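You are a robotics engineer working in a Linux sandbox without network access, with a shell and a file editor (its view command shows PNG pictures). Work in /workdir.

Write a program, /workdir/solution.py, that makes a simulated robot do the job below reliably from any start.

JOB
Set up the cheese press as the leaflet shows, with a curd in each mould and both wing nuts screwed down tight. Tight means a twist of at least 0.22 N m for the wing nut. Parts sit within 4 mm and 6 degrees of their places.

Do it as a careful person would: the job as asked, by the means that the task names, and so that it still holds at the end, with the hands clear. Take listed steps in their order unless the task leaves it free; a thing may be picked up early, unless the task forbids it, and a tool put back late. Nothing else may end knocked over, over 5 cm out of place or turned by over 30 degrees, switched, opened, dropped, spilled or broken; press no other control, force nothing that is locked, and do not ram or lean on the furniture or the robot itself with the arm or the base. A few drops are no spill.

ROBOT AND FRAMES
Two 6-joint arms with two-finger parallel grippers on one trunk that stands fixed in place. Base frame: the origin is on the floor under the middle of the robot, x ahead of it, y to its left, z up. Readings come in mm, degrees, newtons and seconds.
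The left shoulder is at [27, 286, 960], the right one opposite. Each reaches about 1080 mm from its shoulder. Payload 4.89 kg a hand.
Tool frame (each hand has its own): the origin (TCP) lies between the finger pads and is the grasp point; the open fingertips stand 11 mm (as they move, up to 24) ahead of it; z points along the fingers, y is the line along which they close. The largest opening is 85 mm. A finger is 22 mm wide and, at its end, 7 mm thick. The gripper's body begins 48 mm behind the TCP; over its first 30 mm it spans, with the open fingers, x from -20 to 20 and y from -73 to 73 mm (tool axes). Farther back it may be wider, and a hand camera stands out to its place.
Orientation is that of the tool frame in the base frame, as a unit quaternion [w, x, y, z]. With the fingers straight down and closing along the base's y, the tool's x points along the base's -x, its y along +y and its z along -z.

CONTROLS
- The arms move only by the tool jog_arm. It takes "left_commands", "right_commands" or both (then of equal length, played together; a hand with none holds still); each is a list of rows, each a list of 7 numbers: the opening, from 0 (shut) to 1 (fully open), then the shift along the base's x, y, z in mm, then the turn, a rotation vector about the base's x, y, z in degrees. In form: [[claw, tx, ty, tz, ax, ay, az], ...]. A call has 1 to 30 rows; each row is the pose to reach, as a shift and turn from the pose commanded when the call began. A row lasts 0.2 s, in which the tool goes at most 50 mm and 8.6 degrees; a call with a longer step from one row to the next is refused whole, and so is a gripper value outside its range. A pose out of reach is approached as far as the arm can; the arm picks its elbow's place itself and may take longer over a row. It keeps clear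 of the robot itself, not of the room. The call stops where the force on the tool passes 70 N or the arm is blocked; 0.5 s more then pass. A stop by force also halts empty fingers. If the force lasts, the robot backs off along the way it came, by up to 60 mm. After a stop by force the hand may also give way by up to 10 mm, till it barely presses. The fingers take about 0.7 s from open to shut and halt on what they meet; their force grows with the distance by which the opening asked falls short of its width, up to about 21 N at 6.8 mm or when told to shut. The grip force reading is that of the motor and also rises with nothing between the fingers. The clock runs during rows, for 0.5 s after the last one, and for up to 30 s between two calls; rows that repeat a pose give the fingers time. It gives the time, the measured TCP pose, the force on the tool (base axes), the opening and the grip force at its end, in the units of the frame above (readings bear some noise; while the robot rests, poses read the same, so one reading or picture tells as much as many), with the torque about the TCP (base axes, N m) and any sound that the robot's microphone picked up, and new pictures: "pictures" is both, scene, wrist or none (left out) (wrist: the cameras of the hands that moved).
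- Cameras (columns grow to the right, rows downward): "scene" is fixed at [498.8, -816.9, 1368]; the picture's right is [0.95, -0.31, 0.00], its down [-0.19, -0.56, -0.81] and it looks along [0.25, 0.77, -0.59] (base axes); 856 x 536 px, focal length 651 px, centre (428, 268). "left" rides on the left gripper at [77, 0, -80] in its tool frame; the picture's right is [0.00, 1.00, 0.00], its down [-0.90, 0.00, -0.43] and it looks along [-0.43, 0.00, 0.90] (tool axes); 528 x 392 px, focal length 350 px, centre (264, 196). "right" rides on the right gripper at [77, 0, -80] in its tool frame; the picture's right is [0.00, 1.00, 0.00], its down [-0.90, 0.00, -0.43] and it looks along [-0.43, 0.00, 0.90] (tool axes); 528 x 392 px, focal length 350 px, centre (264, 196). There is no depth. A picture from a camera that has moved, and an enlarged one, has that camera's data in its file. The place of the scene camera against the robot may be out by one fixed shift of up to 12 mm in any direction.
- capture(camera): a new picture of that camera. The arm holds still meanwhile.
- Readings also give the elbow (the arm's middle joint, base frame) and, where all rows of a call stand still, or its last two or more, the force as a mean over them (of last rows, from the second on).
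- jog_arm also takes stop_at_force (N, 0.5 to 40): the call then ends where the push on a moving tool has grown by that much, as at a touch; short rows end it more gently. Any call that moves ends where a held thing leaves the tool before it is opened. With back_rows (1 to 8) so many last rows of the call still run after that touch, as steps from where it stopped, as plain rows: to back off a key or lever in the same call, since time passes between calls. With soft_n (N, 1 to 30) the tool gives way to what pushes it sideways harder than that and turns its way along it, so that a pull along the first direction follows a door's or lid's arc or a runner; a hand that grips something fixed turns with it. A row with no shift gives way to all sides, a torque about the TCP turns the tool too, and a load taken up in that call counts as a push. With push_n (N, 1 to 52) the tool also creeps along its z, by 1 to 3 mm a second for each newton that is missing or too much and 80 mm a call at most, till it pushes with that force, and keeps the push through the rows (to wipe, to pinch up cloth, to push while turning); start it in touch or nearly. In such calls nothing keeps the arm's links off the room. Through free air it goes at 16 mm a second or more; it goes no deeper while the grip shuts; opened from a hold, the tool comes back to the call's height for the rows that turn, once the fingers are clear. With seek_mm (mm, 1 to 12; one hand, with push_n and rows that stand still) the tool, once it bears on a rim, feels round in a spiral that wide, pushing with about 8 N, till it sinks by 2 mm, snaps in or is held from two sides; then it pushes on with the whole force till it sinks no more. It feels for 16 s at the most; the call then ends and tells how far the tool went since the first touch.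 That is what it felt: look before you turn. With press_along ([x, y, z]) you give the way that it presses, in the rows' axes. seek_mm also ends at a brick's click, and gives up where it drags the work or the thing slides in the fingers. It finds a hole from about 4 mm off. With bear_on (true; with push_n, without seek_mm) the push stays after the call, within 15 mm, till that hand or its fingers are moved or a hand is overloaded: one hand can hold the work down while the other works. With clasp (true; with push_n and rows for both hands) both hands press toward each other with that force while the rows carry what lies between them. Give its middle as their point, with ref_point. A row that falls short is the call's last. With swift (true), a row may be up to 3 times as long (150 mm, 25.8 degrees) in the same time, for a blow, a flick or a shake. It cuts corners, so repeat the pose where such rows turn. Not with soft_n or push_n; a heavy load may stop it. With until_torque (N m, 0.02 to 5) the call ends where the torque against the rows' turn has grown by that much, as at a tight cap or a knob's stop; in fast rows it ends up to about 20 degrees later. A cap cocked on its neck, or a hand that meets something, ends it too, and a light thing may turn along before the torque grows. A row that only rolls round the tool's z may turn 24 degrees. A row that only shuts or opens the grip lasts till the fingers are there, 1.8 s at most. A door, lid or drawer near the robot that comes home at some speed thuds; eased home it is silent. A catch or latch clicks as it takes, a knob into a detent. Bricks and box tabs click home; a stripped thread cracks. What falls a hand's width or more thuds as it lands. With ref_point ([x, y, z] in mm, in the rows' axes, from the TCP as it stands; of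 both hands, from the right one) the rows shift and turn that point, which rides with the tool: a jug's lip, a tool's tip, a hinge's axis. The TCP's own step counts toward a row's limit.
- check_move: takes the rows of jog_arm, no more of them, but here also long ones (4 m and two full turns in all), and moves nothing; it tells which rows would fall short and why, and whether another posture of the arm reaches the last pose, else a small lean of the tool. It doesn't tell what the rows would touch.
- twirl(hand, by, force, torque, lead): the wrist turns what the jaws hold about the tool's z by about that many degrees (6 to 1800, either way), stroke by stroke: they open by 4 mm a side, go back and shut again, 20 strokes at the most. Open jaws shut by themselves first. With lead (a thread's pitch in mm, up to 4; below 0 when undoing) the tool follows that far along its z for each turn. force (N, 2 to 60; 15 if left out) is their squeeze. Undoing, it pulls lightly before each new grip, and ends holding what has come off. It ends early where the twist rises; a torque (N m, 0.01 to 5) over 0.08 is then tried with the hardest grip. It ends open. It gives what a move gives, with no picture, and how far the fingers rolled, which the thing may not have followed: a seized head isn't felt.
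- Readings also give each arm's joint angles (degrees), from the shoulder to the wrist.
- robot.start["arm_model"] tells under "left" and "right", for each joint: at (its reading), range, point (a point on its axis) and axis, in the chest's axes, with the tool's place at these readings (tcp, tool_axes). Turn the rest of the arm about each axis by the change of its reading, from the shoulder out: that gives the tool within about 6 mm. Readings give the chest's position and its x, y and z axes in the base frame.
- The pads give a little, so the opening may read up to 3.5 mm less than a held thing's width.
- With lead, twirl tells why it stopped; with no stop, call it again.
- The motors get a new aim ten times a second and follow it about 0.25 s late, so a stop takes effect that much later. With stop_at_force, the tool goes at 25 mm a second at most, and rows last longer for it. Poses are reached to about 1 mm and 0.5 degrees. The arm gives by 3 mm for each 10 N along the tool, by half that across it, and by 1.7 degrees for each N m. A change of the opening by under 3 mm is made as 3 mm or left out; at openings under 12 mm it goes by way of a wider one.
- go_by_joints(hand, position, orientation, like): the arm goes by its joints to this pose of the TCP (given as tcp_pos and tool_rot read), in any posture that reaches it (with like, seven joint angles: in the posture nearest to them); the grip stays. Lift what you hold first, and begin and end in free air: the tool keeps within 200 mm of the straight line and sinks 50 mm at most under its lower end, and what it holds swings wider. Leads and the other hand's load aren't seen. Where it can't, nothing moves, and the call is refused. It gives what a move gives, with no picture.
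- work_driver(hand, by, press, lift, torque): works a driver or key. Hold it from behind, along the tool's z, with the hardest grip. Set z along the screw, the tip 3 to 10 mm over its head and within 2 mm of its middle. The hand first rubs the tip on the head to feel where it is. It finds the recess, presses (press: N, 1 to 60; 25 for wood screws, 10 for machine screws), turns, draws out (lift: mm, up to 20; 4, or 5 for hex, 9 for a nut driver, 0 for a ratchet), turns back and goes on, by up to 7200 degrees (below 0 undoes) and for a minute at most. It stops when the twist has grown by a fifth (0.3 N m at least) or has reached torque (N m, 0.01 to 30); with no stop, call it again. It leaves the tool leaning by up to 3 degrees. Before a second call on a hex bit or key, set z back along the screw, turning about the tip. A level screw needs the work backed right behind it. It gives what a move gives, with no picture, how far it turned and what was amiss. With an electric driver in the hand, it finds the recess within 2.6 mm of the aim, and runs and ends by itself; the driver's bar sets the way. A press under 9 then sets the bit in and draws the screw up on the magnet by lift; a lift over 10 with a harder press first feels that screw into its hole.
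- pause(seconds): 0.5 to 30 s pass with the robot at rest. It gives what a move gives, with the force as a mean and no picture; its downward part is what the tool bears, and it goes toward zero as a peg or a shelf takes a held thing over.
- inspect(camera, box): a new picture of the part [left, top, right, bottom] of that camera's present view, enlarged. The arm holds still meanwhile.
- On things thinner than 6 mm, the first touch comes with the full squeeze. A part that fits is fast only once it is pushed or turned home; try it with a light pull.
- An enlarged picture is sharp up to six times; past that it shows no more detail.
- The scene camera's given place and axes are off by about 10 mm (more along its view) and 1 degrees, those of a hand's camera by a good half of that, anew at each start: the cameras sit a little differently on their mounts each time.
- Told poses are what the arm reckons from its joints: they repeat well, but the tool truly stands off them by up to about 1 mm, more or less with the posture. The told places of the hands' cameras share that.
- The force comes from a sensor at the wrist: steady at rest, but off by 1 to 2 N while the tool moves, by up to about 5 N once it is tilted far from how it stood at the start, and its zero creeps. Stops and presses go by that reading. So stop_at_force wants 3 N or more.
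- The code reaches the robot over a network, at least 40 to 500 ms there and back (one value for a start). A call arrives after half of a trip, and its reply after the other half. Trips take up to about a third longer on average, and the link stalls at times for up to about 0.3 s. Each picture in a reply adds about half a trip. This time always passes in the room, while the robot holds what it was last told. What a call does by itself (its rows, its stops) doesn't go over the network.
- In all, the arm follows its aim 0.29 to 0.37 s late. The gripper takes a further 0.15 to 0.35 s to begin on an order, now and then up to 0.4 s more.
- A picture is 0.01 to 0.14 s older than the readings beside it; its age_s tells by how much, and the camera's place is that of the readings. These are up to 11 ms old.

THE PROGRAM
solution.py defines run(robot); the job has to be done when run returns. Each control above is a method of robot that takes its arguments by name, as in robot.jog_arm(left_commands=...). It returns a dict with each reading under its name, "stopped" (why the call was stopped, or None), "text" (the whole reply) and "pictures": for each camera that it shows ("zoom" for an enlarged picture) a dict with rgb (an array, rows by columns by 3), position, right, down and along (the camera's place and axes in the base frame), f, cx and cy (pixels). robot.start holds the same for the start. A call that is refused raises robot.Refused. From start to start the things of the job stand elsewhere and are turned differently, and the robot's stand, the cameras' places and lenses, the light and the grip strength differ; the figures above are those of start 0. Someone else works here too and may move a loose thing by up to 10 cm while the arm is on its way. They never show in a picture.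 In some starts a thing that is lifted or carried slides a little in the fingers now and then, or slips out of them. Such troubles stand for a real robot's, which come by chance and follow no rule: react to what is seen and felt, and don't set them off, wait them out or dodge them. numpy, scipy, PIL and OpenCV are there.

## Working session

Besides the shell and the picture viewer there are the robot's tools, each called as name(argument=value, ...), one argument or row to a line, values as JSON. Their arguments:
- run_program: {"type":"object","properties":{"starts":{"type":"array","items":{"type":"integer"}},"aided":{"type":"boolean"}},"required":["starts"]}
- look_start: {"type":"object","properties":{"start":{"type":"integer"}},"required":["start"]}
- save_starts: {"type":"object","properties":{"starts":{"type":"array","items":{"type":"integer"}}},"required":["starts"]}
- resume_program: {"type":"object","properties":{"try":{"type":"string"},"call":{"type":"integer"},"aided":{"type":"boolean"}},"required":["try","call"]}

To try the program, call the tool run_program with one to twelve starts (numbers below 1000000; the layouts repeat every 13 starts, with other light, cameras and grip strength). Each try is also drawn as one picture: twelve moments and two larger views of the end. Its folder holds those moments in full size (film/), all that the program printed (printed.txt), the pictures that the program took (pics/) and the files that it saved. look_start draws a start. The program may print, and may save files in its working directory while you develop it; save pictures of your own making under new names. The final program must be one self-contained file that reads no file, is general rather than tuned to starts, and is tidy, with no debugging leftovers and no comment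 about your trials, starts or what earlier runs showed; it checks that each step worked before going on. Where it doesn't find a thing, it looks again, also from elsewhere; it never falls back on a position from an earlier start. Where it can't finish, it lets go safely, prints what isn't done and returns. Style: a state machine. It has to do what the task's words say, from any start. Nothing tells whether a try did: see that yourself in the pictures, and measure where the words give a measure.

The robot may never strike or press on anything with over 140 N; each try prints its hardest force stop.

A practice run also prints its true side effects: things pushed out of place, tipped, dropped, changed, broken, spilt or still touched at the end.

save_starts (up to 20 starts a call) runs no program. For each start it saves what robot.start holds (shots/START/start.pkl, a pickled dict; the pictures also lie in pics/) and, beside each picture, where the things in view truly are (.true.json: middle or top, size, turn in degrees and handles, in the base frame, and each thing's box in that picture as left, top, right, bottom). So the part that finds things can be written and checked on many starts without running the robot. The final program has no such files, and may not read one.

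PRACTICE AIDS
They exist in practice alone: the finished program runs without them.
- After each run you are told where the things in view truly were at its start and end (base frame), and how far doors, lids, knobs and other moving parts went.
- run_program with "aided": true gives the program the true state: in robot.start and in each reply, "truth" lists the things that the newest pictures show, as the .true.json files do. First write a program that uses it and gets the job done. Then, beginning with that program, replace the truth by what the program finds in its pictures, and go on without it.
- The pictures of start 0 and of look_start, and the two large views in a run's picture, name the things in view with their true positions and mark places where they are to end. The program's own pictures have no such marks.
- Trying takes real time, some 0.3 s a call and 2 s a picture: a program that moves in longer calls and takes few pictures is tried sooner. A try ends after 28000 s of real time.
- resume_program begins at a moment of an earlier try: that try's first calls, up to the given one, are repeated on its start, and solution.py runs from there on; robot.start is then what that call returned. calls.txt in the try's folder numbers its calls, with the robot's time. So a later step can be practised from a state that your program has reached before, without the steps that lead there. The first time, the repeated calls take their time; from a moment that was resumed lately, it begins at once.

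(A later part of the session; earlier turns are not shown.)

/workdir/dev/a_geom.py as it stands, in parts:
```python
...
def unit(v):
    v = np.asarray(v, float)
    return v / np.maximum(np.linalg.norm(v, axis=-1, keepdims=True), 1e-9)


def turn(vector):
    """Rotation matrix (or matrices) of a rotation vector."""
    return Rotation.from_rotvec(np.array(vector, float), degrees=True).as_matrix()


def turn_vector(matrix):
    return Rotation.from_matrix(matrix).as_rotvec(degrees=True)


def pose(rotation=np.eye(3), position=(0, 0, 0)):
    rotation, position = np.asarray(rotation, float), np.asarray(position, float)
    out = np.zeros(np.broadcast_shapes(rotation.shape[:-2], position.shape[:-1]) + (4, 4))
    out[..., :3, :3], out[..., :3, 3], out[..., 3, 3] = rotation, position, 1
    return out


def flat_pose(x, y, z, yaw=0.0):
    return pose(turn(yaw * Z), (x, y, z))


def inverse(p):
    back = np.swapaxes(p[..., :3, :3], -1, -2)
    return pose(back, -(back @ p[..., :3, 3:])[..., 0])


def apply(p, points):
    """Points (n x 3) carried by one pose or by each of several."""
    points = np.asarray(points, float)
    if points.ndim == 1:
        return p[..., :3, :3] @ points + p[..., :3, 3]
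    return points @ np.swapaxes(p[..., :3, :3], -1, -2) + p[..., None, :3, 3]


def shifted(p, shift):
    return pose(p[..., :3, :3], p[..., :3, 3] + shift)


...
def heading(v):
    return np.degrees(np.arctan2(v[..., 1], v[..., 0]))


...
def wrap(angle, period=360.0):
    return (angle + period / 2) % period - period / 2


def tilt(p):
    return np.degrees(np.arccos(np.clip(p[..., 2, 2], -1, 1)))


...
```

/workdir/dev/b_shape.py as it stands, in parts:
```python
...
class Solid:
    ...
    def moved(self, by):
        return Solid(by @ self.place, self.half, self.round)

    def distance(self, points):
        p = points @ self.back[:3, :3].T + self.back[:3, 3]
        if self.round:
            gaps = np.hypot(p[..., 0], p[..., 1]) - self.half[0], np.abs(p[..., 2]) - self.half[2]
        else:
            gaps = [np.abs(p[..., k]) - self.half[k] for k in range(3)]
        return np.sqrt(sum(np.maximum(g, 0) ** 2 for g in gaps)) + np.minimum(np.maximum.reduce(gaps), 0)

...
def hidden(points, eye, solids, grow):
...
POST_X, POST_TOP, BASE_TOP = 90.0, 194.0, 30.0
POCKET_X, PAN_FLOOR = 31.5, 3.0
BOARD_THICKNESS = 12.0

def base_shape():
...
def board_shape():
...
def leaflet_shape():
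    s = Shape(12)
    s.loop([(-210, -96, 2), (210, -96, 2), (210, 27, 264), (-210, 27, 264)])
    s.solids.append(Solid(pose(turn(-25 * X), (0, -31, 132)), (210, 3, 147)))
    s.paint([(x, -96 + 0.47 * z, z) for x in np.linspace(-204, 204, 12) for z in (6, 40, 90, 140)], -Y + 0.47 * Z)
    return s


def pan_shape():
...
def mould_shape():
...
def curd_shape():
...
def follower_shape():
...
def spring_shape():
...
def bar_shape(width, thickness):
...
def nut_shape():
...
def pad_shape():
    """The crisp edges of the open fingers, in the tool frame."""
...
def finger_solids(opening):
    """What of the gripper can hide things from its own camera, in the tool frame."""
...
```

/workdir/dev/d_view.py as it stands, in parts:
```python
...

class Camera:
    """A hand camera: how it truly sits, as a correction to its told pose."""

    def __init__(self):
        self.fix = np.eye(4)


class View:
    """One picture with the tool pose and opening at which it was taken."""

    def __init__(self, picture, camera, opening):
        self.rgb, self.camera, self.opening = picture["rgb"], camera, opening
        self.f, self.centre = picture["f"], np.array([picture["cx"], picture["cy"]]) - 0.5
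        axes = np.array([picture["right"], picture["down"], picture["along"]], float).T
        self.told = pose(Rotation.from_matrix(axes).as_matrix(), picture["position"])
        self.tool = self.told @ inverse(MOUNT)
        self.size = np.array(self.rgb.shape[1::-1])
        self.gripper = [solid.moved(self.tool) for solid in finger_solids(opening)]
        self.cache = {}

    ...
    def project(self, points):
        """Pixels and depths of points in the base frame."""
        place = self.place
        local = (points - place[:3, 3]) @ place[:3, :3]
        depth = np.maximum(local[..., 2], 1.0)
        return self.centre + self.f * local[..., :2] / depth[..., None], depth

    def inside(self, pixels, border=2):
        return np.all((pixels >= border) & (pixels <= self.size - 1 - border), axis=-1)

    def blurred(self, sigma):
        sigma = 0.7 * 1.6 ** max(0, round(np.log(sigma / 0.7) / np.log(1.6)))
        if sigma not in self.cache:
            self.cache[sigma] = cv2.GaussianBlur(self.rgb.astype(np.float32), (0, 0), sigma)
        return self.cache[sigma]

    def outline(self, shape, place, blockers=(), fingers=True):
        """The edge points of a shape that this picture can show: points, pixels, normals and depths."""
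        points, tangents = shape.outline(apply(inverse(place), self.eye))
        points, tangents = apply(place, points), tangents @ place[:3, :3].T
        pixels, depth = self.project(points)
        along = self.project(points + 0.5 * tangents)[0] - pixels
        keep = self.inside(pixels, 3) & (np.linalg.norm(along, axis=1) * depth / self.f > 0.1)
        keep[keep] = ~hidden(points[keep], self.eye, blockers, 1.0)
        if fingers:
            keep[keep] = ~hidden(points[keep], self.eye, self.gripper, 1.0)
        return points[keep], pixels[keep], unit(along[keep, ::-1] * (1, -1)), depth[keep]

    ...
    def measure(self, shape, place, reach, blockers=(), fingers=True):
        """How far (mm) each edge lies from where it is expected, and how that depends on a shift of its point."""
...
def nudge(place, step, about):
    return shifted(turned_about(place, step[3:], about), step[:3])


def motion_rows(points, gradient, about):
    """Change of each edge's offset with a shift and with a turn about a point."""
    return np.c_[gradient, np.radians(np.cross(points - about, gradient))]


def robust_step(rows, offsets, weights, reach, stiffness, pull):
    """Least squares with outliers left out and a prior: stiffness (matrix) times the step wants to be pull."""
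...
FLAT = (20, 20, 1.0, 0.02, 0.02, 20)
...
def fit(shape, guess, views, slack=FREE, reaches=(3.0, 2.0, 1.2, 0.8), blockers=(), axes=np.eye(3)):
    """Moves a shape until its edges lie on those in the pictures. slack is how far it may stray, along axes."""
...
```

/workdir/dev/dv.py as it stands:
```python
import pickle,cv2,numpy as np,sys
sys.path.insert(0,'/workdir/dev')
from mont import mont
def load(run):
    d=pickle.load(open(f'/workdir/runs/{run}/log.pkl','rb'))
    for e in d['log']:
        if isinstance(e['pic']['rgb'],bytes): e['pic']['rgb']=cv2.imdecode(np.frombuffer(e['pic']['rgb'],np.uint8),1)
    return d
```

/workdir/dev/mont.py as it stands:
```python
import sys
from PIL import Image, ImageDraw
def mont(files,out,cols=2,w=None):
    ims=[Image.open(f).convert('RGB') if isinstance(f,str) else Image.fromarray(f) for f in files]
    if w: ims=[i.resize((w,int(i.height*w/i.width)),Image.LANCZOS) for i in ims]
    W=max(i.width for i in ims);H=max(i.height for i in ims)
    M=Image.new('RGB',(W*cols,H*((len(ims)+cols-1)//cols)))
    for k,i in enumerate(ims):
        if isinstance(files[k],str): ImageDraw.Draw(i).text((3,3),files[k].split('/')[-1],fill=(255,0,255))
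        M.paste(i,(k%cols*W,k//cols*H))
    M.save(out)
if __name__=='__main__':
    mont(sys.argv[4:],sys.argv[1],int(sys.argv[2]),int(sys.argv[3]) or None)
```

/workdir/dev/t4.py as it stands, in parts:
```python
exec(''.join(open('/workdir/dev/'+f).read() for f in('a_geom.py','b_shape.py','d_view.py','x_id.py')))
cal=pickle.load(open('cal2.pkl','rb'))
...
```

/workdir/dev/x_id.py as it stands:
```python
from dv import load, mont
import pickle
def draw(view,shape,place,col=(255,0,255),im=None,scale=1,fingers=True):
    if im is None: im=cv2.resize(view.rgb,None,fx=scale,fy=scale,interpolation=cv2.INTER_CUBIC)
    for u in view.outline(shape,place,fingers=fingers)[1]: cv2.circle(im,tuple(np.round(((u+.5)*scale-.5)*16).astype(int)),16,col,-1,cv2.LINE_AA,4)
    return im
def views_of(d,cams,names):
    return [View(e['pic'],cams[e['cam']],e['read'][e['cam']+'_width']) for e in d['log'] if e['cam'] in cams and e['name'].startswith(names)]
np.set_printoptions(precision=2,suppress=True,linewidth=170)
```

View /tmp/m.png

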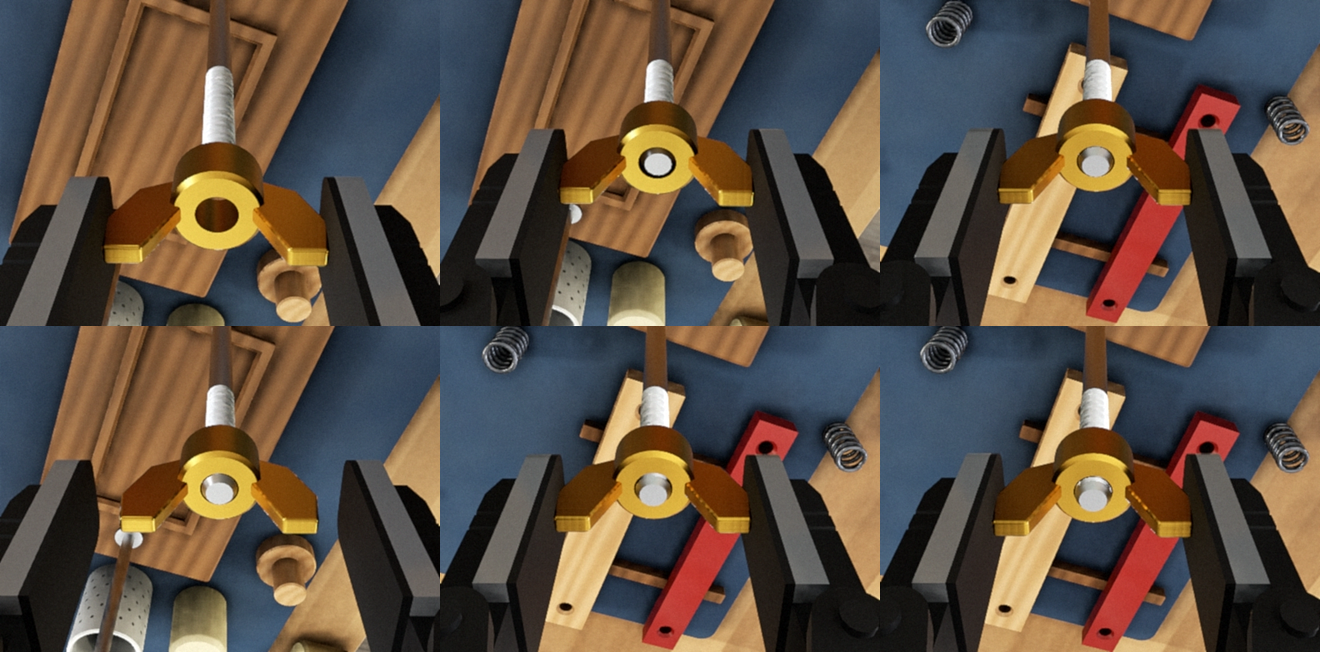

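```bash
cd /workdir/dev; python -c "
from dv import *
ims=[]
for r in ('006_start5','006_start6','006_start12','005_start3'):
    d=load(r)
    print(r,[(t['centre'],t['yaw'],t['tilt']) for t in d['truth'] if 'mould' in t['name']],[e['name'] for e in d['log'] if 'mould' in e['name']])
    ims+=[e['pic']['rgb'] for e in d['log'] if 'mould' in e['name']]
mont(ims[:16],'/tmp/m.png',4,350)"
```

```text
006_start5 [([585.0, 177.0, 755.0], -89.0, 90), ([686.0, 305.0, 771.0], -177.0, 0)] ['z cheese mould', 'z cheese mould', 'z cheese mould', 'z cheese mould']
006_start6 [([856.0, 148.0, 771.0], 178.0, 0), ([637.0, 243.0, 755.0], 87.0, 90)] ['z cheese mould', 'z cheese mould', 'z cheese mould', 'z cheese mould']
006_start12 [([633.0, 198.0, 755.0], 94.0, 91), ([821.0, 215.0, 771.0], -51.0, 0)] ['z cheese mould', 'z cheese mould', 'z cheese mould', 'z cheese mould']
005_start3 [([738.0, 397.0, 771.0], 116.0, 0), ([635.0, 304.0, 755.0], -89.0, 90)] []
```

View /tmp/m.png

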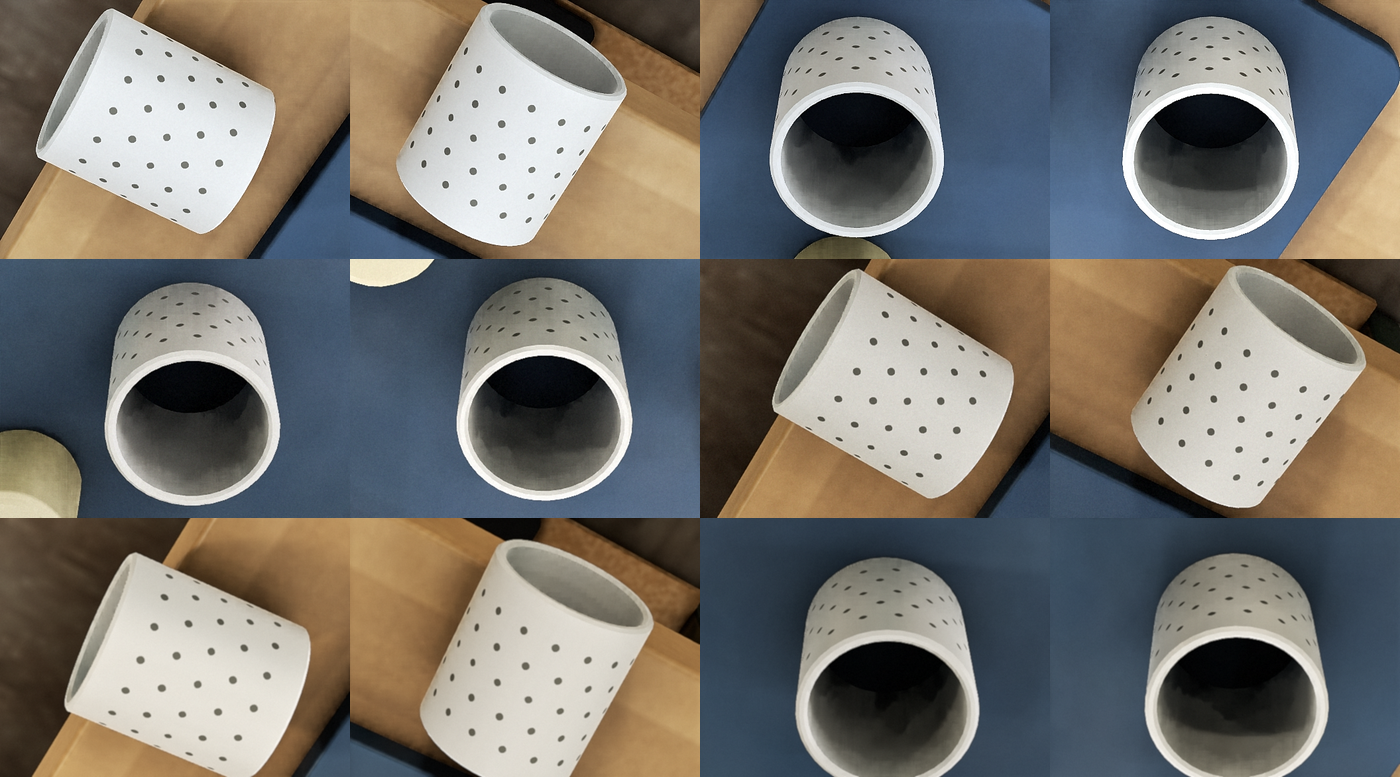

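```bash
cd /workdir/dev; python - <<'E'
s=open('d_view.py').read()
s=s.replace('''class Camera:
    """A hand camera: how it truly sits, as a correction to its told pose."""

    def __init__(self):
        self.fix = np.eye(4)


class View:
    """One picture with the tool pose and opening at which it was taken."""

    def __init__(self, picture, camera, opening):
        self.rgb, self.camera, self.opening = picture["rgb"], camera, opening
''','''# Bounds on ln(red / green), ln(green / blue) and brightness, after the colour cast is taken out.
COLOURS = {
    "blue": ((-0.5, -0.12), (-0.5, -0.08), (25, 220)),
    "wood": ((0.06, 0.48), (0.17, 0.68), (45, 300)),
    "white": ((-0.08, 0.07), (-0.08, 0.15), (90, 300)),
    "cream": ((-0.05, 0.12), (0.05, 0.5), (80, 300)),
    "red": ((0.55, 3.0), (-0.3, 0.4), (25, 220)),
    "brass": ((-0.05, 0.6), (0.55, 4.0), (25, 300)),
    "steel": ((-0.12, 0.14), (-0.13, 0.14), (0, 170)),
}


class Camera:
    """How a camera truly sits, as a correction to its told pose, and the gains that undo its colour cast."""

    def __init__(self):
        self.fix, self.gain = np.eye(4), np.ones(3)

    def balance(self, views):
        """Sets the gains so that the blue board and the wooden table get their usual hues."""
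        pixels = np.vstack([view.rgb[::4, ::4].reshape(-1, 3) for view in views]).astype(float)
        red, blue = pixels[:, 0], pixels[:, 2]
        board, table = pixels[(blue > 1.25 * red) & (blue > 50)], pixels[(red > 1.5 * blue) & (red > 150)]
        if min(len(board), len(table)) > 100:
            gain = np.sqrt((64, 88, 120) / np.median(board, 0) * (205, 160, 100) / np.median(table, 0))
            self.gain = gain / gain.mean()


def sample(image, pixels):
    return cv2.remap(image, np.ascontiguousarray(pixels, np.float32), None, cv2.INTER_LINEAR)


class View:
    """One picture, with the tool pose and opening at which a hand camera took it."""

    def __init__(self, picture, camera, opening=None):
        self.rgb, self.camera = picture["rgb"], camera
''')
s=s.replace('''        self.gripper = [solid.moved(self.tool) for solid in finger_solids(opening)]
''','''        self.gripper = [] if opening is None else [solid.moved(self.tool) for solid in finger_solids(opening)]
''')
s=s.replace('''    def outline(self, shape, place, blockers=(), fingers=True):''','''    def free(self):
        """A picture that is 1 where the gripper is not in the way."""
        if "free" not in self.cache:
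            spots = np.stack(np.meshgrid(*(np.arange(1.5, n, 4) for n in self.size)), -1)
            rays = np.dstack([(spots - self.centre) / self.f, np.ones(spots.shape[:2])]).reshape(-1, 3)
            covered = hidden(apply(self.place, 200 * rays), self.eye, self.gripper, 2.0).reshape(spots.shape[:2])
            self.cache["free"] = cv2.resize(1 - covered.astype(np.float32), tuple(self.size))
        return self.cache["free"]

    def tint(self, colour):
        """A picture of how well each pixel has that colour, from 0 to 1."""
        if colour not in self.cache:
            red, green, blue = np.moveaxis(self.blurred(0.7) * self.camera.gain.astype(np.float32) + 8, 2, 0)
            values = np.log(red / green), np.log(green / blue), (red + green + blue) / 3
            self.cache[colour] = np.prod([np.clip(0.5 + np.minimum(v - low, high - v) / soft, 0, 1) for v, (low, high), soft
                                          in zip(values, COLOURS[colour], (0.05, 0.06, 30))], axis=0)
        return self.cache[colour]

    def grain(self, blur):
        """A smaller picture of which way the edges run within blur pixels (as a doubled angle), and its scale."""
        level = max(0, round(np.log(blur / 1.6) / np.log(1.5)))
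        if ("grain", level) not in self.cache:
            scale = 1.5 ** -level
            small = cv2.resize(self.blurred(0.7), None, fx=scale, fy=scale, interpolation=cv2.INTER_AREA)
            across, down = (cv2.Sobel(np.log(small + 30), -1, k, 1 - k, scale=1 / 8) for k in (1, 0))
            xx, yy, xy = ((a * b).sum(2) for a, b in ((across, across), (down, down), (across, down)))
            field = np.dstack([xx - yy, 2 * xy]) / (xx + yy + 0.07 ** 2)[..., None]
            self.cache["grain", level] = 1.3 * cv2.GaussianBlur(field, (0, 0), 1.3), scale
        return self.cache["grain", level]

    def edge_match(self, shape, place, shifts, blur, fingers=True):
        """For each shift of a shape: how many of its edge points lie on edges, and how many are in sight."""
        points, tangents = shape.outline(apply(inverse(place), self.eye))
        every = 1 + len(points) // 90
        points, tangents = apply(place, points[::every]), tangents[::every] @ place[:3, :3].T
        pixels, depth = self.project(points)
        x, y = unit(self.project(points + tangents)[0] - pixels).T
        field, scale = self.grain(blur * self.f / np.median(depth))
        pixels = self.project(points + shifts[:, None])[0]
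        seen = sample(self.free(), pixels) if fingers else self.inside(pixels)
        response = np.sum(sample(field, (pixels + 0.5) * scale - 0.5) * np.c_[y * y - x * x, -2 * x * y], axis=2)
        return np.array([np.mean(response * seen, 1), np.mean(seen, 1)])

    def colour_match(self, shape, colour, place, shifts, blockers=()):
        """For each shift of a shape: how much of its skin has the colour, and how much is in sight."""
        eye = apply(inverse(place), self.eye)
        points = apply(place, shape.skin[np.sum(shape.skin_facing * unit(eye - shape.skin), 1) > 0.25])
        points = points[~hidden(points, self.eye, blockers, 1.0)]
        if not len(points):
            return np.zeros((2, len(shifts)))
        pixels = self.project(points + shifts[:, None])[0]
        seen = sample(self.free(), pixels)
        return np.array([np.sum(sample(self.tint(colour), pixels) * seen, 1), np.sum(seen, 1)])

    def outline(self, shape, place, blockers=(), fingers=True):''')
s+='''

def grid(*axes):
    return np.stack(np.meshgrid(*axes, indexing="ij"), -1).reshape(-1, len(axes)).astype(float)


def calibrate_on_fingers(camera, views):
    """Finds how the camera is shifted on its mount from where the open fingers show."""
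    camera.fix = np.eye(4)
    shifts = grid(np.arange(-14, 15, 1.5), np.arange(-14, 15, 1.5), np.arange(-20, 21, 2.5))
    score = sum(view.edge_match(PADS, view.tool, -shifts @ view.told[:3, :3].T, 0.8, False)[0] for view in views)
    camera.fix = pose(position=shifts[np.argmax(score)])
    adjust(views, [], (2.5, 1.5, 1.0))


def adjust(views, things, reaches):
    """Fits the cameras' mounts and the places of some level things together, on the open fingers and those things."""
    cameras = list(dict.fromkeys(view.camera for view in views))
    count = 6 * (len(cameras) + len(things))
    slack = np.array([10, 10, 10, 0.6, 0.6, 0.6] * len(cameras) + [20, 20, 20, 0.02, 0.02, 20] * len(things))
    blockers = [solid for thing in things for solid in thing.solids()]
    for reach in reaches:
        parts = []
        for view in views:
            targets = [(view.measure(PADS, view.tool, reach / 2, fingers=False), 3.0, None)]
            for k, thing in enumerate(things):
                others = [] if thing.kind is BASE else blockers[:len(things[0].solids())]
                targets.append((view.measure(thing.kind.shape, thing.place, reach, others), 0.3, k))
            for found, weight, k in targets:
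                if found:
                    points, gradient, offsets, strength, window, pixel = found
                    rows = np.zeros((len(points), count // 6, 6))
                    rows[:, cameras.index(view.camera)] = (
                        -motion_rows(points, gradient, view.eye) @ np.kron(np.eye(2), view.place[:3, :3]))
                    if k is not None:
                        rows[:, len(cameras) + k] = motion_rows(points, gradient, things[k].place[:3, 3])
                    parts.append((rows.reshape(-1, count), offsets, weight * strength / (0.3 + pixel + 0.3 * reach) ** 2,
                                  np.full(len(points), window)))
        strayed = np.concatenate([np.r_[c.fix[:3, 3], turn_vector(c.fix[:3, :3])] for c in cameras] + [np.zeros(6 * len(things))])
        steps = robust_step(*map(np.concatenate, zip(*parts)), np.diag(slack ** -2.0), -strayed / slack ** 2)[0].reshape(-1, 6)
        for camera, step in zip(cameras, steps):
            camera.fix = camera.fix @ pose(turn(step[3:]), step[:3])
        for thing, step in zip(things, steps[len(cameras):]):
            thing.place = nudge(thing.place, step, thing.place[:3, 3])
'''
open('d_view.py','w').write(s)
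E
cat > c_kind.py <<'E'


class Kind:
    """What is known of one sort of thing: its looks, the ways it comes to rest, and where it can be pinched."""

    def __init__(self, name, shape, colour, count=1, yaw_step=None, lying=(), tips=(), blur=2.5, reversible=False):
        self.name, self.shape, self.colour, self.count = name, shape, colour, count
        self.yaw_step, self.lying, self.tips, self.blur, self.reversible = yaw_step, lying, tips, blur, reversible
        self.round = yaw_step is None
        low, high = shape.points.min(0), shape.points.max(0)
        self.middle, self.height = np.array([0, 0, (low[2] + high[2]) / 2]), high[2]
        self.radius = np.linalg.norm(shape.points[:, :2], axis=1).max()

    def rests(self, outward):
        """The turns in which it may be found; at the board's edge it may also be tipped outward."""
        yaws = np.zeros(1) if self.round else np.arange(0.0, 180, self.yaw_step)
        upright = turn(yaws[:, None] * Z)
        out = [upright] + [turn(tip * np.cross(Z, side)) @ upright for tip in self.tips for side in outward]
        headings = turn(np.arange(0.0, 180 if self.reversible else 360, 15)[:, None] * Z)
        out += [headings @ turn(lean * X) @ turn(roll * Z) for lean, roll in self.lying]
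        return np.concatenate(out)


PADS = pad_shape()
BOARD = Kind("board", board_shape(), "blue", yaw_step=2)
LEAFLET = Kind("leaflet", leaflet_shape(), "white", yaw_step=2, blur=5)
BASE = Kind("base", base_shape(), "wood", yaw_step=6, blur=5)
PAN = Kind("pan", pan_shape(), "white", yaw_step=7.5, tips=(10, 20), blur=3)
MOULD = Kind("mould", mould_shape(), "white", 2, lying=[(90, 0)], tips=(20,), reversible=True)
CURD = Kind("curd", curd_shape(), "cream", 2, lying=[(90, 0)], tips=(20,), reversible=True)
FOLLOWER = Kind("follower", follower_shape(), "wood", 2, tips=(18, 30), blur=2)
WOODEN_BAR = Kind("wooden bar", bar_shape(36, 14), "wood", yaw_step=5, blur=4)
SPRING = Kind("spring", spring_shape(), "steel", 2, lying=[(90, 0)], blur=2, reversible=True)
RED_BAR = Kind("red bar", bar_shape(26, 12), "red", yaw_step=5, blur=4)
NUT = Kind("wing nut", nut_shape(), "brass", 2, yaw_step=15, lying=[(90, 0), (90, -22), (90, 22)], blur=2)


class Thing:
    """One thing of the job and where it was last seen."""

    def __init__(self, kind, place, score=1.0):
        self.kind, self.place, self.score = kind, place, score

    @property
    def middle(self):
        return apply(self.place, self.kind.middle)

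    def solids(self):
        return [solid.moved(self.place) for solid in self.kind.shape.solids]
E
cat > e_scene.py <<'E'


# ---------------------------------------------------------------- finding things

BOARD_HALF = np.array([370.0, 150.0])
RAIL_HEIGHT = 9.0


def colour_vote(views, colour, points):
    """The share of the pictures that show the colour at each point, and how many show the point at all."""
    votes, seen = np.zeros((2, len(points)))
    for view in views:
        pixels = np.resize(view.project(points)[0], (len(points) // 500 + 1, 500, 2))
        free = sample(view.free(), pixels).ravel()[:len(points)]
        votes += free * sample(view.tint(colour), pixels).ravel()[:len(points)]
        seen += free
    return votes / np.maximum(seen, 1), seen


def rough_board(views, height):
    """The pose of the largest blue patch on a level at that height, its x along its length, or None."""
    xs, ys = np.arange(350.0, 1300, 4), np.arange(-750.0, 750, 4)
    blue = colour_vote(views, "blue", grid(xs, ys, [height]))[0].reshape(len(xs), len(ys)) > 0.5
    labels, count = ndimage.label(ndimage.binary_closing(ndimage.binary_opening(blue), iterations=6))
    if not count:
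        return None
    rows, columns = np.nonzero(labels == 1 + np.argmax(np.bincount(labels.ravel())[1:]))
    middle, size, angle = cv2.minAreaRect(np.float32(np.c_[xs[rows], ys[columns]]))
    if max(size) < BOARD_HALF[0]:
        return None
    return flat_pose(*middle, height - BOARD_THICKNESS, wrap(angle + 90 * (size[1] > size[0]) + 90, 180) - 90)


class Scene:
    """The board, the leaflet and the loose things, as far as they are known. The board's y points away."""

    def __init__(self, board):
        self.board, self.things = Thing(BOARD, board), []

    @property
    def table(self):
        return self.board.place[2, 3]

    def all(self, kind):
        return [thing for thing in self.things if thing.kind is kind]

    def solids(self, leave_out=()):
        return [solid for thing in self.things if thing not in leave_out for solid in thing.solids()]

    def beyond_board(self, points):
        """How far points lie beyond the board's ends and beyond its sides, below 0 within it."""
        return np.abs(apply(inverse(self.board.place), points)[..., :2]) - BOARD_HALF

    def ground(self, points):
        """The height of the table, the board or the base under each point."""
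        heights = self.table + BOARD_THICKNESS * (self.beyond_board(points).max(-1) < -1)
        for base in self.all(BASE):
            over = np.all(np.abs(apply(inverse(base.place), points)[..., :2]) < BASE_HALF, axis=-1)
            heights = np.where(over, base.place[2, 3] + BASE_TOP, heights)
        return heights

    def gap(self, kind, place, shifts=np.zeros((1, 3))):
        """How far a thing hovers over the ground, for each shift."""
        points = apply(place, kind.shape.points[::1 + len(kind.shape.points) // 120]) + shifts[:, None]
        return np.min(points[..., 2] - self.ground(points), axis=1)

    def tiles(self, kind, views, size):
        """The middles of those squares of the table where the pictures show the thing's colour."""
        xs, ys = np.arange(-500, 500, size), np.arange(-290, 250, size)
        inner = (np.arange(8) + 0.5) * size / 8
        points = apply(self.board.place, (grid(xs, ys, [0])[:, None] + grid(inner, inner, [0])).reshape(-1, 3))
        points[:, 2] = self.ground(points) + min(kind.middle[2], BASE_TOP)
        votes, seen = colour_vote(views, kind.colour, points)
        tinted = ((votes > 0.4) & (seen > 1.5)).reshape(-1, 64).any(1)
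        return points.reshape(-1, 64, 3).mean(1)[tinted]

    def guesses(self, kind, views, middle, size):
        """Scores and poses of the likeliest ways in which the thing may rest in one square."""
        pixels = [view.project(middle)[0] for view in views]
        order = np.argsort([np.linalg.norm((p - v.centre) / v.size) for p, v in zip(pixels, views)])
        views = [views[k] for k in order if sample(views[k].free(), [[pixels[k]]]) > 0.5][:4]
        if not views:
            return []
        inner = ((np.arange(12) + 0.5) / 12 - 0.5) * size
        level = grid(inner, inner, [0]) @ self.board.place[:3, :3].T
        sides = np.sign(apply(inverse(self.board.place), middle))[:2, None] * self.board.place[:3, :2].T
        out = []
        for rotation in kind.rests(sides[np.abs(self.beyond_board(middle)) < kind.radius + size / 2]):
            place = pose(rotation, middle - rotation @ kind.middle)
            shifts = level - np.outer(self.gap(kind, place, level) - RAIL_HEIGHT * (kind in (WOODEN_BAR, RED_BAR)), Z)
            place, shifts = shifted(place, shifts.mean(0)), shifts - shifts.mean(0)
            edges, edges_seen = sum(view.edge_match(kind.shape, place, shifts, kind.blur) for view in views)
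            tint, tint_seen = sum(view.colour_match(kind.shape, kind.colour, place, shifts) for view in views)
            scores = edges / np.maximum(edges_seen + 0.3, 1.5) * tint / (tint_seen + 2)
            out.append((scores.max(), shifted(place, shifts[np.argmax(scores)])))
        return sorted(out, key=lambda guess: -guess[0])[:4]

    def refine(self, kind, guess, views, reaches, leave_out=(), slack=(10, 10, 4, 6, 6, 15)):
        """The thing fitted from a guess, scored by how much of its outline and its colour the pictures show."""
        middle = apply(guess, kind.middle)
        views = [view for view in views if view.inside(view.project(middle)[0], -view.size[0] / 10)]
        blockers = self.solids(leave_out)
        result = fit(kind.shape, guess, views, slack, reaches, blockers)
        tint, seen = sum((view.colour_match(kind.shape, kind.colour, result.place, np.zeros((1, 3)), blockers)[:, 0]
                          for view in views), np.zeros(2))
        sight = min(1.0, result.count / (0.5 * len(kind.shape.points)))
        return Thing(kind, result.place, result.support * sight * tint / (seen + 1))

    def is_free(self, thing):
        """Whether the thing's body is clear of all that is known."""
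        points = apply(thing.place, np.vstack([thing.kind.middle, 0.5 * (thing.kind.shape.skin + thing.kind.middle)]))
        return all(np.mean(solid.distance(points) < 0) < 0.2 for solid in self.solids([thing]))

    def search(self, kind, views, wanted, near=None):
        """Adds up to so many things of a kind that the pictures show and that are not yet known."""
        size = 24 * kind.blur * 0.8
        tiles = self.tiles(kind, views, size)
        if near is not None:
            tiles = tiles[np.linalg.norm(tiles[:, :2] - near[:2], axis=1) < 110 + size]
        guesses = sorted((g for tile in tiles for g in self.guesses(kind, views, tile, size)), key=lambda g: -g[0])
        tried, fits = [], []
        for score, place in guesses:
            guess = Thing(kind, place)
            if sum(np.linalg.norm(guess.middle - other) < 15 for other in tried) < 4 and self.is_free(guess):
                tried.append(guess.middle)
                fits.append(self.refine(kind, place, views, kind.blur * np.array([1.6, 1.2, 0.8, 0.6, 0.4])))
                fits[-1].coarse = score
                if len(fits) >= 6 + 6 * wanted:
                    break
        found = []
        for thing in sorted(fits, key=lambda t: -t.score):
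            if len(found) < wanted and thing.score > LEAST_SCORE and self.is_free(thing):
                found.append(thing)
                self.things.append(thing)
        self.rest = max([t.score for t in fits if t not in found and self.is_free(t)], default=0)
        return found


LEAST_SCORE = 0.1
E
sed -i 's/^BOARD_THICKNESS = 12.0/BOARD_THICKNESS = 12.0\nBASE_HALF = np.array([115.0, 65.0])/' b_shape.py
cat > t6.py <<'E'
import sys,time
exec(''.join(open('/workdir/dev/'+f).read() for f in('a_geom.py','b_shape.py','c_kind.py','d_view.py','e_scene.py','x_id.py')))
NAMES={BASE:'cheese press base',RED_BAR:'red top bar',WOODEN_BAR:'wooden press bar',PAN:'whey pan',MOULD:'cheese mould',CURD:'fresh curd',NUT:'wing nut',SPRING:'press spring',FOLLOWER:'press follower'}
L=pickle.load(open('layouts.pkl','rb')); cal=pickle.load(open('cal2.pkl','rb'))
for s in map(int,sys.argv[1:]):
    d=load(('005' if 1<=s<=4 else '006')+'_start%d'%s); cams={h:Camera() for h in('left','right')}
    vs=views_of(d,cams,('survey',)); t0=time.time()
    for h in cams:
        V=[v for v in vs if v.camera is cams[h]]; cams[h].balance(V); calibrate_on_fingers(cams[h],V)
    st=pickle.load(open(f'../shots/{s}/start.pkl','rb')); c=Camera(); sv=View(st['pictures']['scene'],c); c.balance([sv])
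    b0=rough_board([sv],742); sc=Scene(rough_board(vs,742))
    tb=[t for t in d['truth'] if 'board' in t['name']]
    out=[]; ims=[v.rgb.copy() for v in vs]
    for kind,name in NAMES.items():
        t1=time.time(); F=sc.search(kind,vs,kind.count)
        if kind is BASE:
            sc.board.place=fit(BOARD.shape,sc.board.place,vs,FLAT,(8,5,3),sc.solids()).place
            adjust(vs,F+[sc.board],(5,4,3,2,1.5,1))
            print('start',s,'board',b0[:2,3],sc.board.place[:3,3],'%.1f'%heading(sc.board.place[:3,0]),[(t['centre'],t['yaw']) for t in tb][:1],'cal',*[cams[h].fix[:3,3]-cal[s][h][:3,3] for h in cams if s in cal])
        o=name.split()[-1][:5]+'(%.0fs,%.2f)'%(time.time()-t1,sc.rest)
        for f in F:
            t=min((t for t in d['truth']+L[s] if t['name']==name),key=lambda t:np.linalg.norm(t['centre']-f.middle))
            o+=' %.2f/%.1f/%.0f'%(f.score,np.linalg.norm(t['centre']-f.middle),tilt(f.place)-t['tilt'])
        out.append(o+' MISSING'*(kind.count-len(F)))
    print('  ',' | '.join(out),'%.0fs'%(time.time()-t0))
    for t in sc.things+[sc.board]:
        for v,im in zip(vs,ims): draw(v,t.kind.shape,t.place,im=im)
    mont(ims,f'/tmp/det{s}.png',4,400)
E
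export OMP_NUM_THREADS=1 OPENBLAS_NUM_THREADS=1; (python t6.py 0 1 2 > /tmp/a.txt 2>&1 &  python t6.py 5 6 7 > /tmp/b.txt 2>&1; wait; cat /tmp/a.txt /tmp/b.txt)
```

```text
start 0 board [ 816.74 -103.09] [797.75 -97.56 730.96] -88.2 [([798.0, -98.0, 740.0], -88.0)] cal [-0.07  0.16  0.06] [0.01 0.19 0.07]
   base(13s,0.78) 0.78/0.5/0 | bar(3s,0.62) 0.87/1.1/2 | bar(17s,0.40) 0.89/0.9/1 | pan(26s,0.64) 0.65/1.6/7 | mould(10s,0.48) 0.87/1.0/0 0.82/0.9/0 | curd(12s,0.29) 0.73/0.6/0 0.73/0.8/0 | nut(8s,0.22) 0.78/1.1/-1 0.71/0.3/2 | sprin(7s,0.33) 0.70/1.2/1 0.60/1.1/2 | follo(4s,0.35) 0.73/1.3/0 0.71/0.6/0 101s
start 1 board [ 894.8  -133.61] [ 895.22 -110.06  721.39] -90.0 [([895.0, -110.0, 740.0], -90.0)] cal
   base(14s,0.66) 0.66/0.8/0 | bar(1s,0.00) 0.79/1.1/3 | bar(17s,0.40) 0.81/0.8/2 | pan(19s,0.46) 0.49/7.9/12 | mould(5s,0.39) 0.78/0.7/0 0.76/0.7/0 | curd(8s,0.34) 0.70/0.6/0 0.60/0.7/0 | nut(6s,0.36) 0.52/3.5/3 0.43/6.9/5 | sprin(10s,0.36) 0.50/7.3/4 0.41/7.0/1 | follo(4s,0.35) 0.70/0.7/0 0.50/5.0/8 84s
start 2 board [776.  40.] [796.22  46.02 727.57] -89.3 [([797.0, 45.0, 740.0], -89.0)] cal
   base(18s,0.48) 0.62/1.3/0 | bar(2s,0.00) 0.68/2.5/1 | bar(22s,0.38) 0.77/2.1/1 | pan(18s,0.41) 0.42/4.9/9 | mould(6s,0.39) 0.82/1.1/0 0.78/1.3/0 | curd(8s,0.27) 0.72/1.2/0 0.60/1.6/0 | nut(12s,0.18) 0.63/1.5/2 0.61/1.6/1 | sprin(9s,0.29) 0.58/2.1/3 0.51/3.0/4 | follo(4s,0.32) 0.81/1.7/1 0.74/2.7/-0 101s
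start 5 board [797.12  78.28] [794.84  -9.91 731.04] -90.0 [([795.0, -10.0, 740.0], -90.0)] cal [0.02 0.16 0.04] [-0.07  0.19 -0.03]
   base(15s,0.79) 0.79/0.9/0 | bar(2s,0.27) 0.81/0.6/2 | bar(17s,0.39) 0.85/0.6/1 | pan(17s,0.60) 0.66/1.4/8 | mould(7s,0.44) 0.86/0.6/0 0.76/0.7/0 | curd(8s,0.31) 0.79/0.6/0 0.75/0.7/0 | nut(9s,0.16) 0.74/0.8/-0 0.66/1.4/0 | sprin(7s,0.25) 0.75/0.8/1 0.73/1.0/2 | follo(4s,0.34) 0.83/0.7/0 0.81/0.6/0 87s
start 6 board [850.32 -54.93] [845.46 -60.66 730.01] -90.0 [([845.0, -60.0, 740.0], -90.0)] cal [-0.31  0.1   0.1 ] [-0.14  0.13  0.01]
   base(17s,0.44) 0.72/0.7/0 | bar(2s,0.20) 0.82/0.7/3 | bar(18s,0.46) 0.84/0.9/2 | pan(18s,0.59) 0.61/6.6/-1 | mould(7s,0.43) 0.75/0.2/0 0.69/0.8/1 | curd(10s,0.39) 0.68/0.3/0 0.61/0.5/0 | nut(15s,0.16) 0.62/0.7/-3 0.60/1.0/-2 | sprin(6s,0.59) 0.76/0.7/3 0.72/0.7/3 | follo(4s,0.30) 0.76/0.9/0 0.74/0.6/1 98s
start 7 board [842. -20.] [850.01 -12.05 730.2 ] -90.3 [([850.0, -13.0, 740.0], -90.0)] cal [-0.05  0.18  0.03] [ 0.07  0.22 -0.02]
   base(17s,0.76) 0.76/1.1/0 | bar(3s,0.14) 0.80/1.3/3 | bar(21s,0.34) 0.84/1.4/1 | pan(16s,0.60) 0.61/1.5/13 | mould(5s,0.41) 0.88/1.2/0 0.68/0.4/0 | curd(8s,0.29) 0.76/0.6/0 0.62/1.0/-0 | nut(18s,0.17) 0.70/0.9/-1 0.69/1.2/0 | sprin(8s,0.45) 0.75/0.7/1 0.59/2.1/2 | follo(4s,0.34) 0.84/0.9/1 0.80/0.9/0 100s
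```

```bash
cd /workdir/dev; export OMP_NUM_THREADS=1 OPENBLAS_NUM_THREADS=1; python -m cProfile -s tottime t6.py 7 2>&1 | sed -n '6,28p' | cut -c1-130 &
cat > t7.py <<'E'
exec(''.join(open('/workdir/dev/'+f).read() for f in('a_geom.py','b_shape.py','c_kind.py','d_view.py','e_scene.py','x_id.py')))
cal=pickle.load(open('cal2.pkl','rb'))
d=load('007_start8'); cams={h:Camera() for h in('left','right')}
for h in cams: cams[h].fix=cal[8][h]
vs=views_of(d,cams,('pan',)); t=[t for t in d['truth'] if 'pan' in t['name']][0]
T=flat_pose(*t['centre'][:2],742,t['yaw']); f=fit(PAN.shape,T,vs,(5,5,.1,.02,.02,3)); print(t,f.place,f.support)
mont([v.rgb for v in vs[:2]]+[draw(v,PAN.shape,f.place) for v in vs[:2]],'/tmp/m.png',2,700)
E
python t7.py; wait
```

```text
   ncalls  tottime  percall  cumtime  percall filename:lineno(function)
  1599008   26.517    0.000   26.517    0.000 {method 'reduce' of 'numpy.ufunc' objects}
   231983   16.713    0.000   17.021    0.000 <string>:552(project)
   234342   12.313    0.000   12.313    0.000 {remap}
    51761    8.406    0.000   65.763    0.001 <string>:598(edge_match)
   661229    6.887    0.000    7.498    0.000 <string>:43(apply)
   195436    5.168    0.000   11.846    0.000 <string>:174(hides)
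    57769    3.103    0.000   22.473    0.000 <string>:258(outline)
    52857    2.817    0.000   15.472    0.000 <string>:611(colour_match)
    15119    2.569    0.000   20.188    0.001 <string>:810(ground)
   947819    2.465    0.000    4.726    0.000 _linalg.py:2623(norm)
    15110    2.366    0.000   22.933    0.002 <string>:818(gap)
   122547    2.345    0.000   19.912    0.000 <string>:273(hidden)
    15947    2.331    0.000    4.854    0.000 <string>:806(beyond_board)
   317834    1.190    0.000    3.287    0.000 _methods.py:117(_mean)
    62530    1.168    0.000    1.508    0.000 _index_tricks_impl.py:344(__getitem__)
   232180    0.796    0.000    2.294    0.000 <string>:13(unit)
       35    0.776    0.022    0.776    0.022 {method 'encode' of 'ImagingEncoder' objects}
      841    0.705    0.001  105.685    0.126 <string>:833(guesses)
   148792    0.671    0.000    2.094    0.000 <string>:38(inverse)
     4956    0.644    0.000    2.352    0.000 <string>:634(nearest_edges)
   113760    0.631    0.000    1.739    0.000 <string>:71(bearing)Traceback (most recent call last):
  File "/workdir/dev/t7.py", line 5, in <module>
    vs=views_of(d,cams,('pan',)); t=[t for t in d['truth'] if 'pan' in t['name']][0]
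                                    ~~~~~~~~~~~~~~~~~~~~~~~~~~~~~~~~~~~~~~~~~~~~~^^^
IndexError: list index out of range
```

View /tmp/m.png

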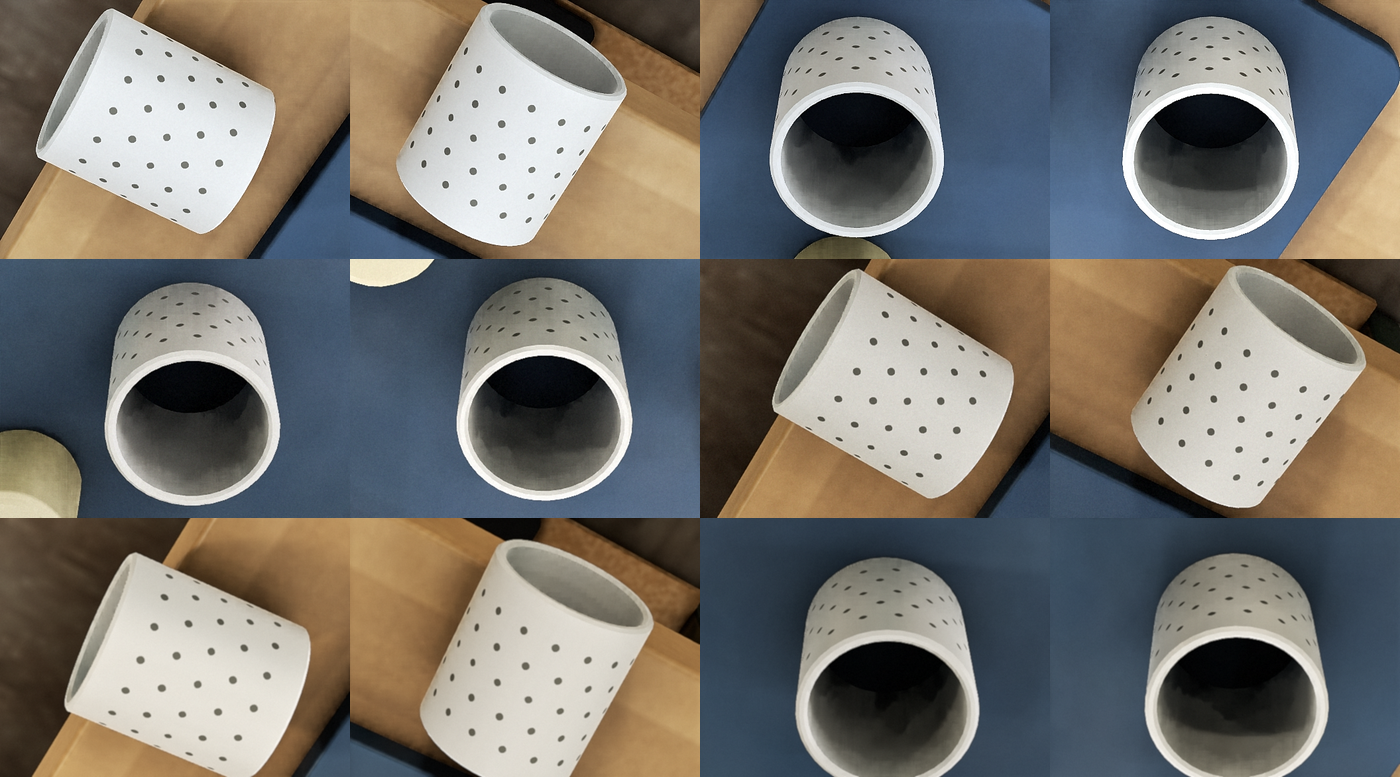

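```bash
cd /workdir/dev; sed -i "s/for t in d\['truth'\] if 'pan'/for t in pickle.load(open('layouts.pkl','rb'))[8] if 'pan'/" t7.py; python t7.py
```

```text
{'name': 'whey pan', 'centre': [900.0, 202.0, 750.0], 'size': [126.0, 59.0, 16.0], 'yaw': -90.0, 'tilt': 0, 'foot_top_z': [742.0, 758.0], 'box': [264, 330, 351, 366]} [[ -0.01   1.     0.   899.62]
 [ -1.    -0.01  -0.   202.51]
 [ -0.    -0.     1.   741.99]
 [  0.     0.     0.     1.  ]] 0.7877043763620133
```

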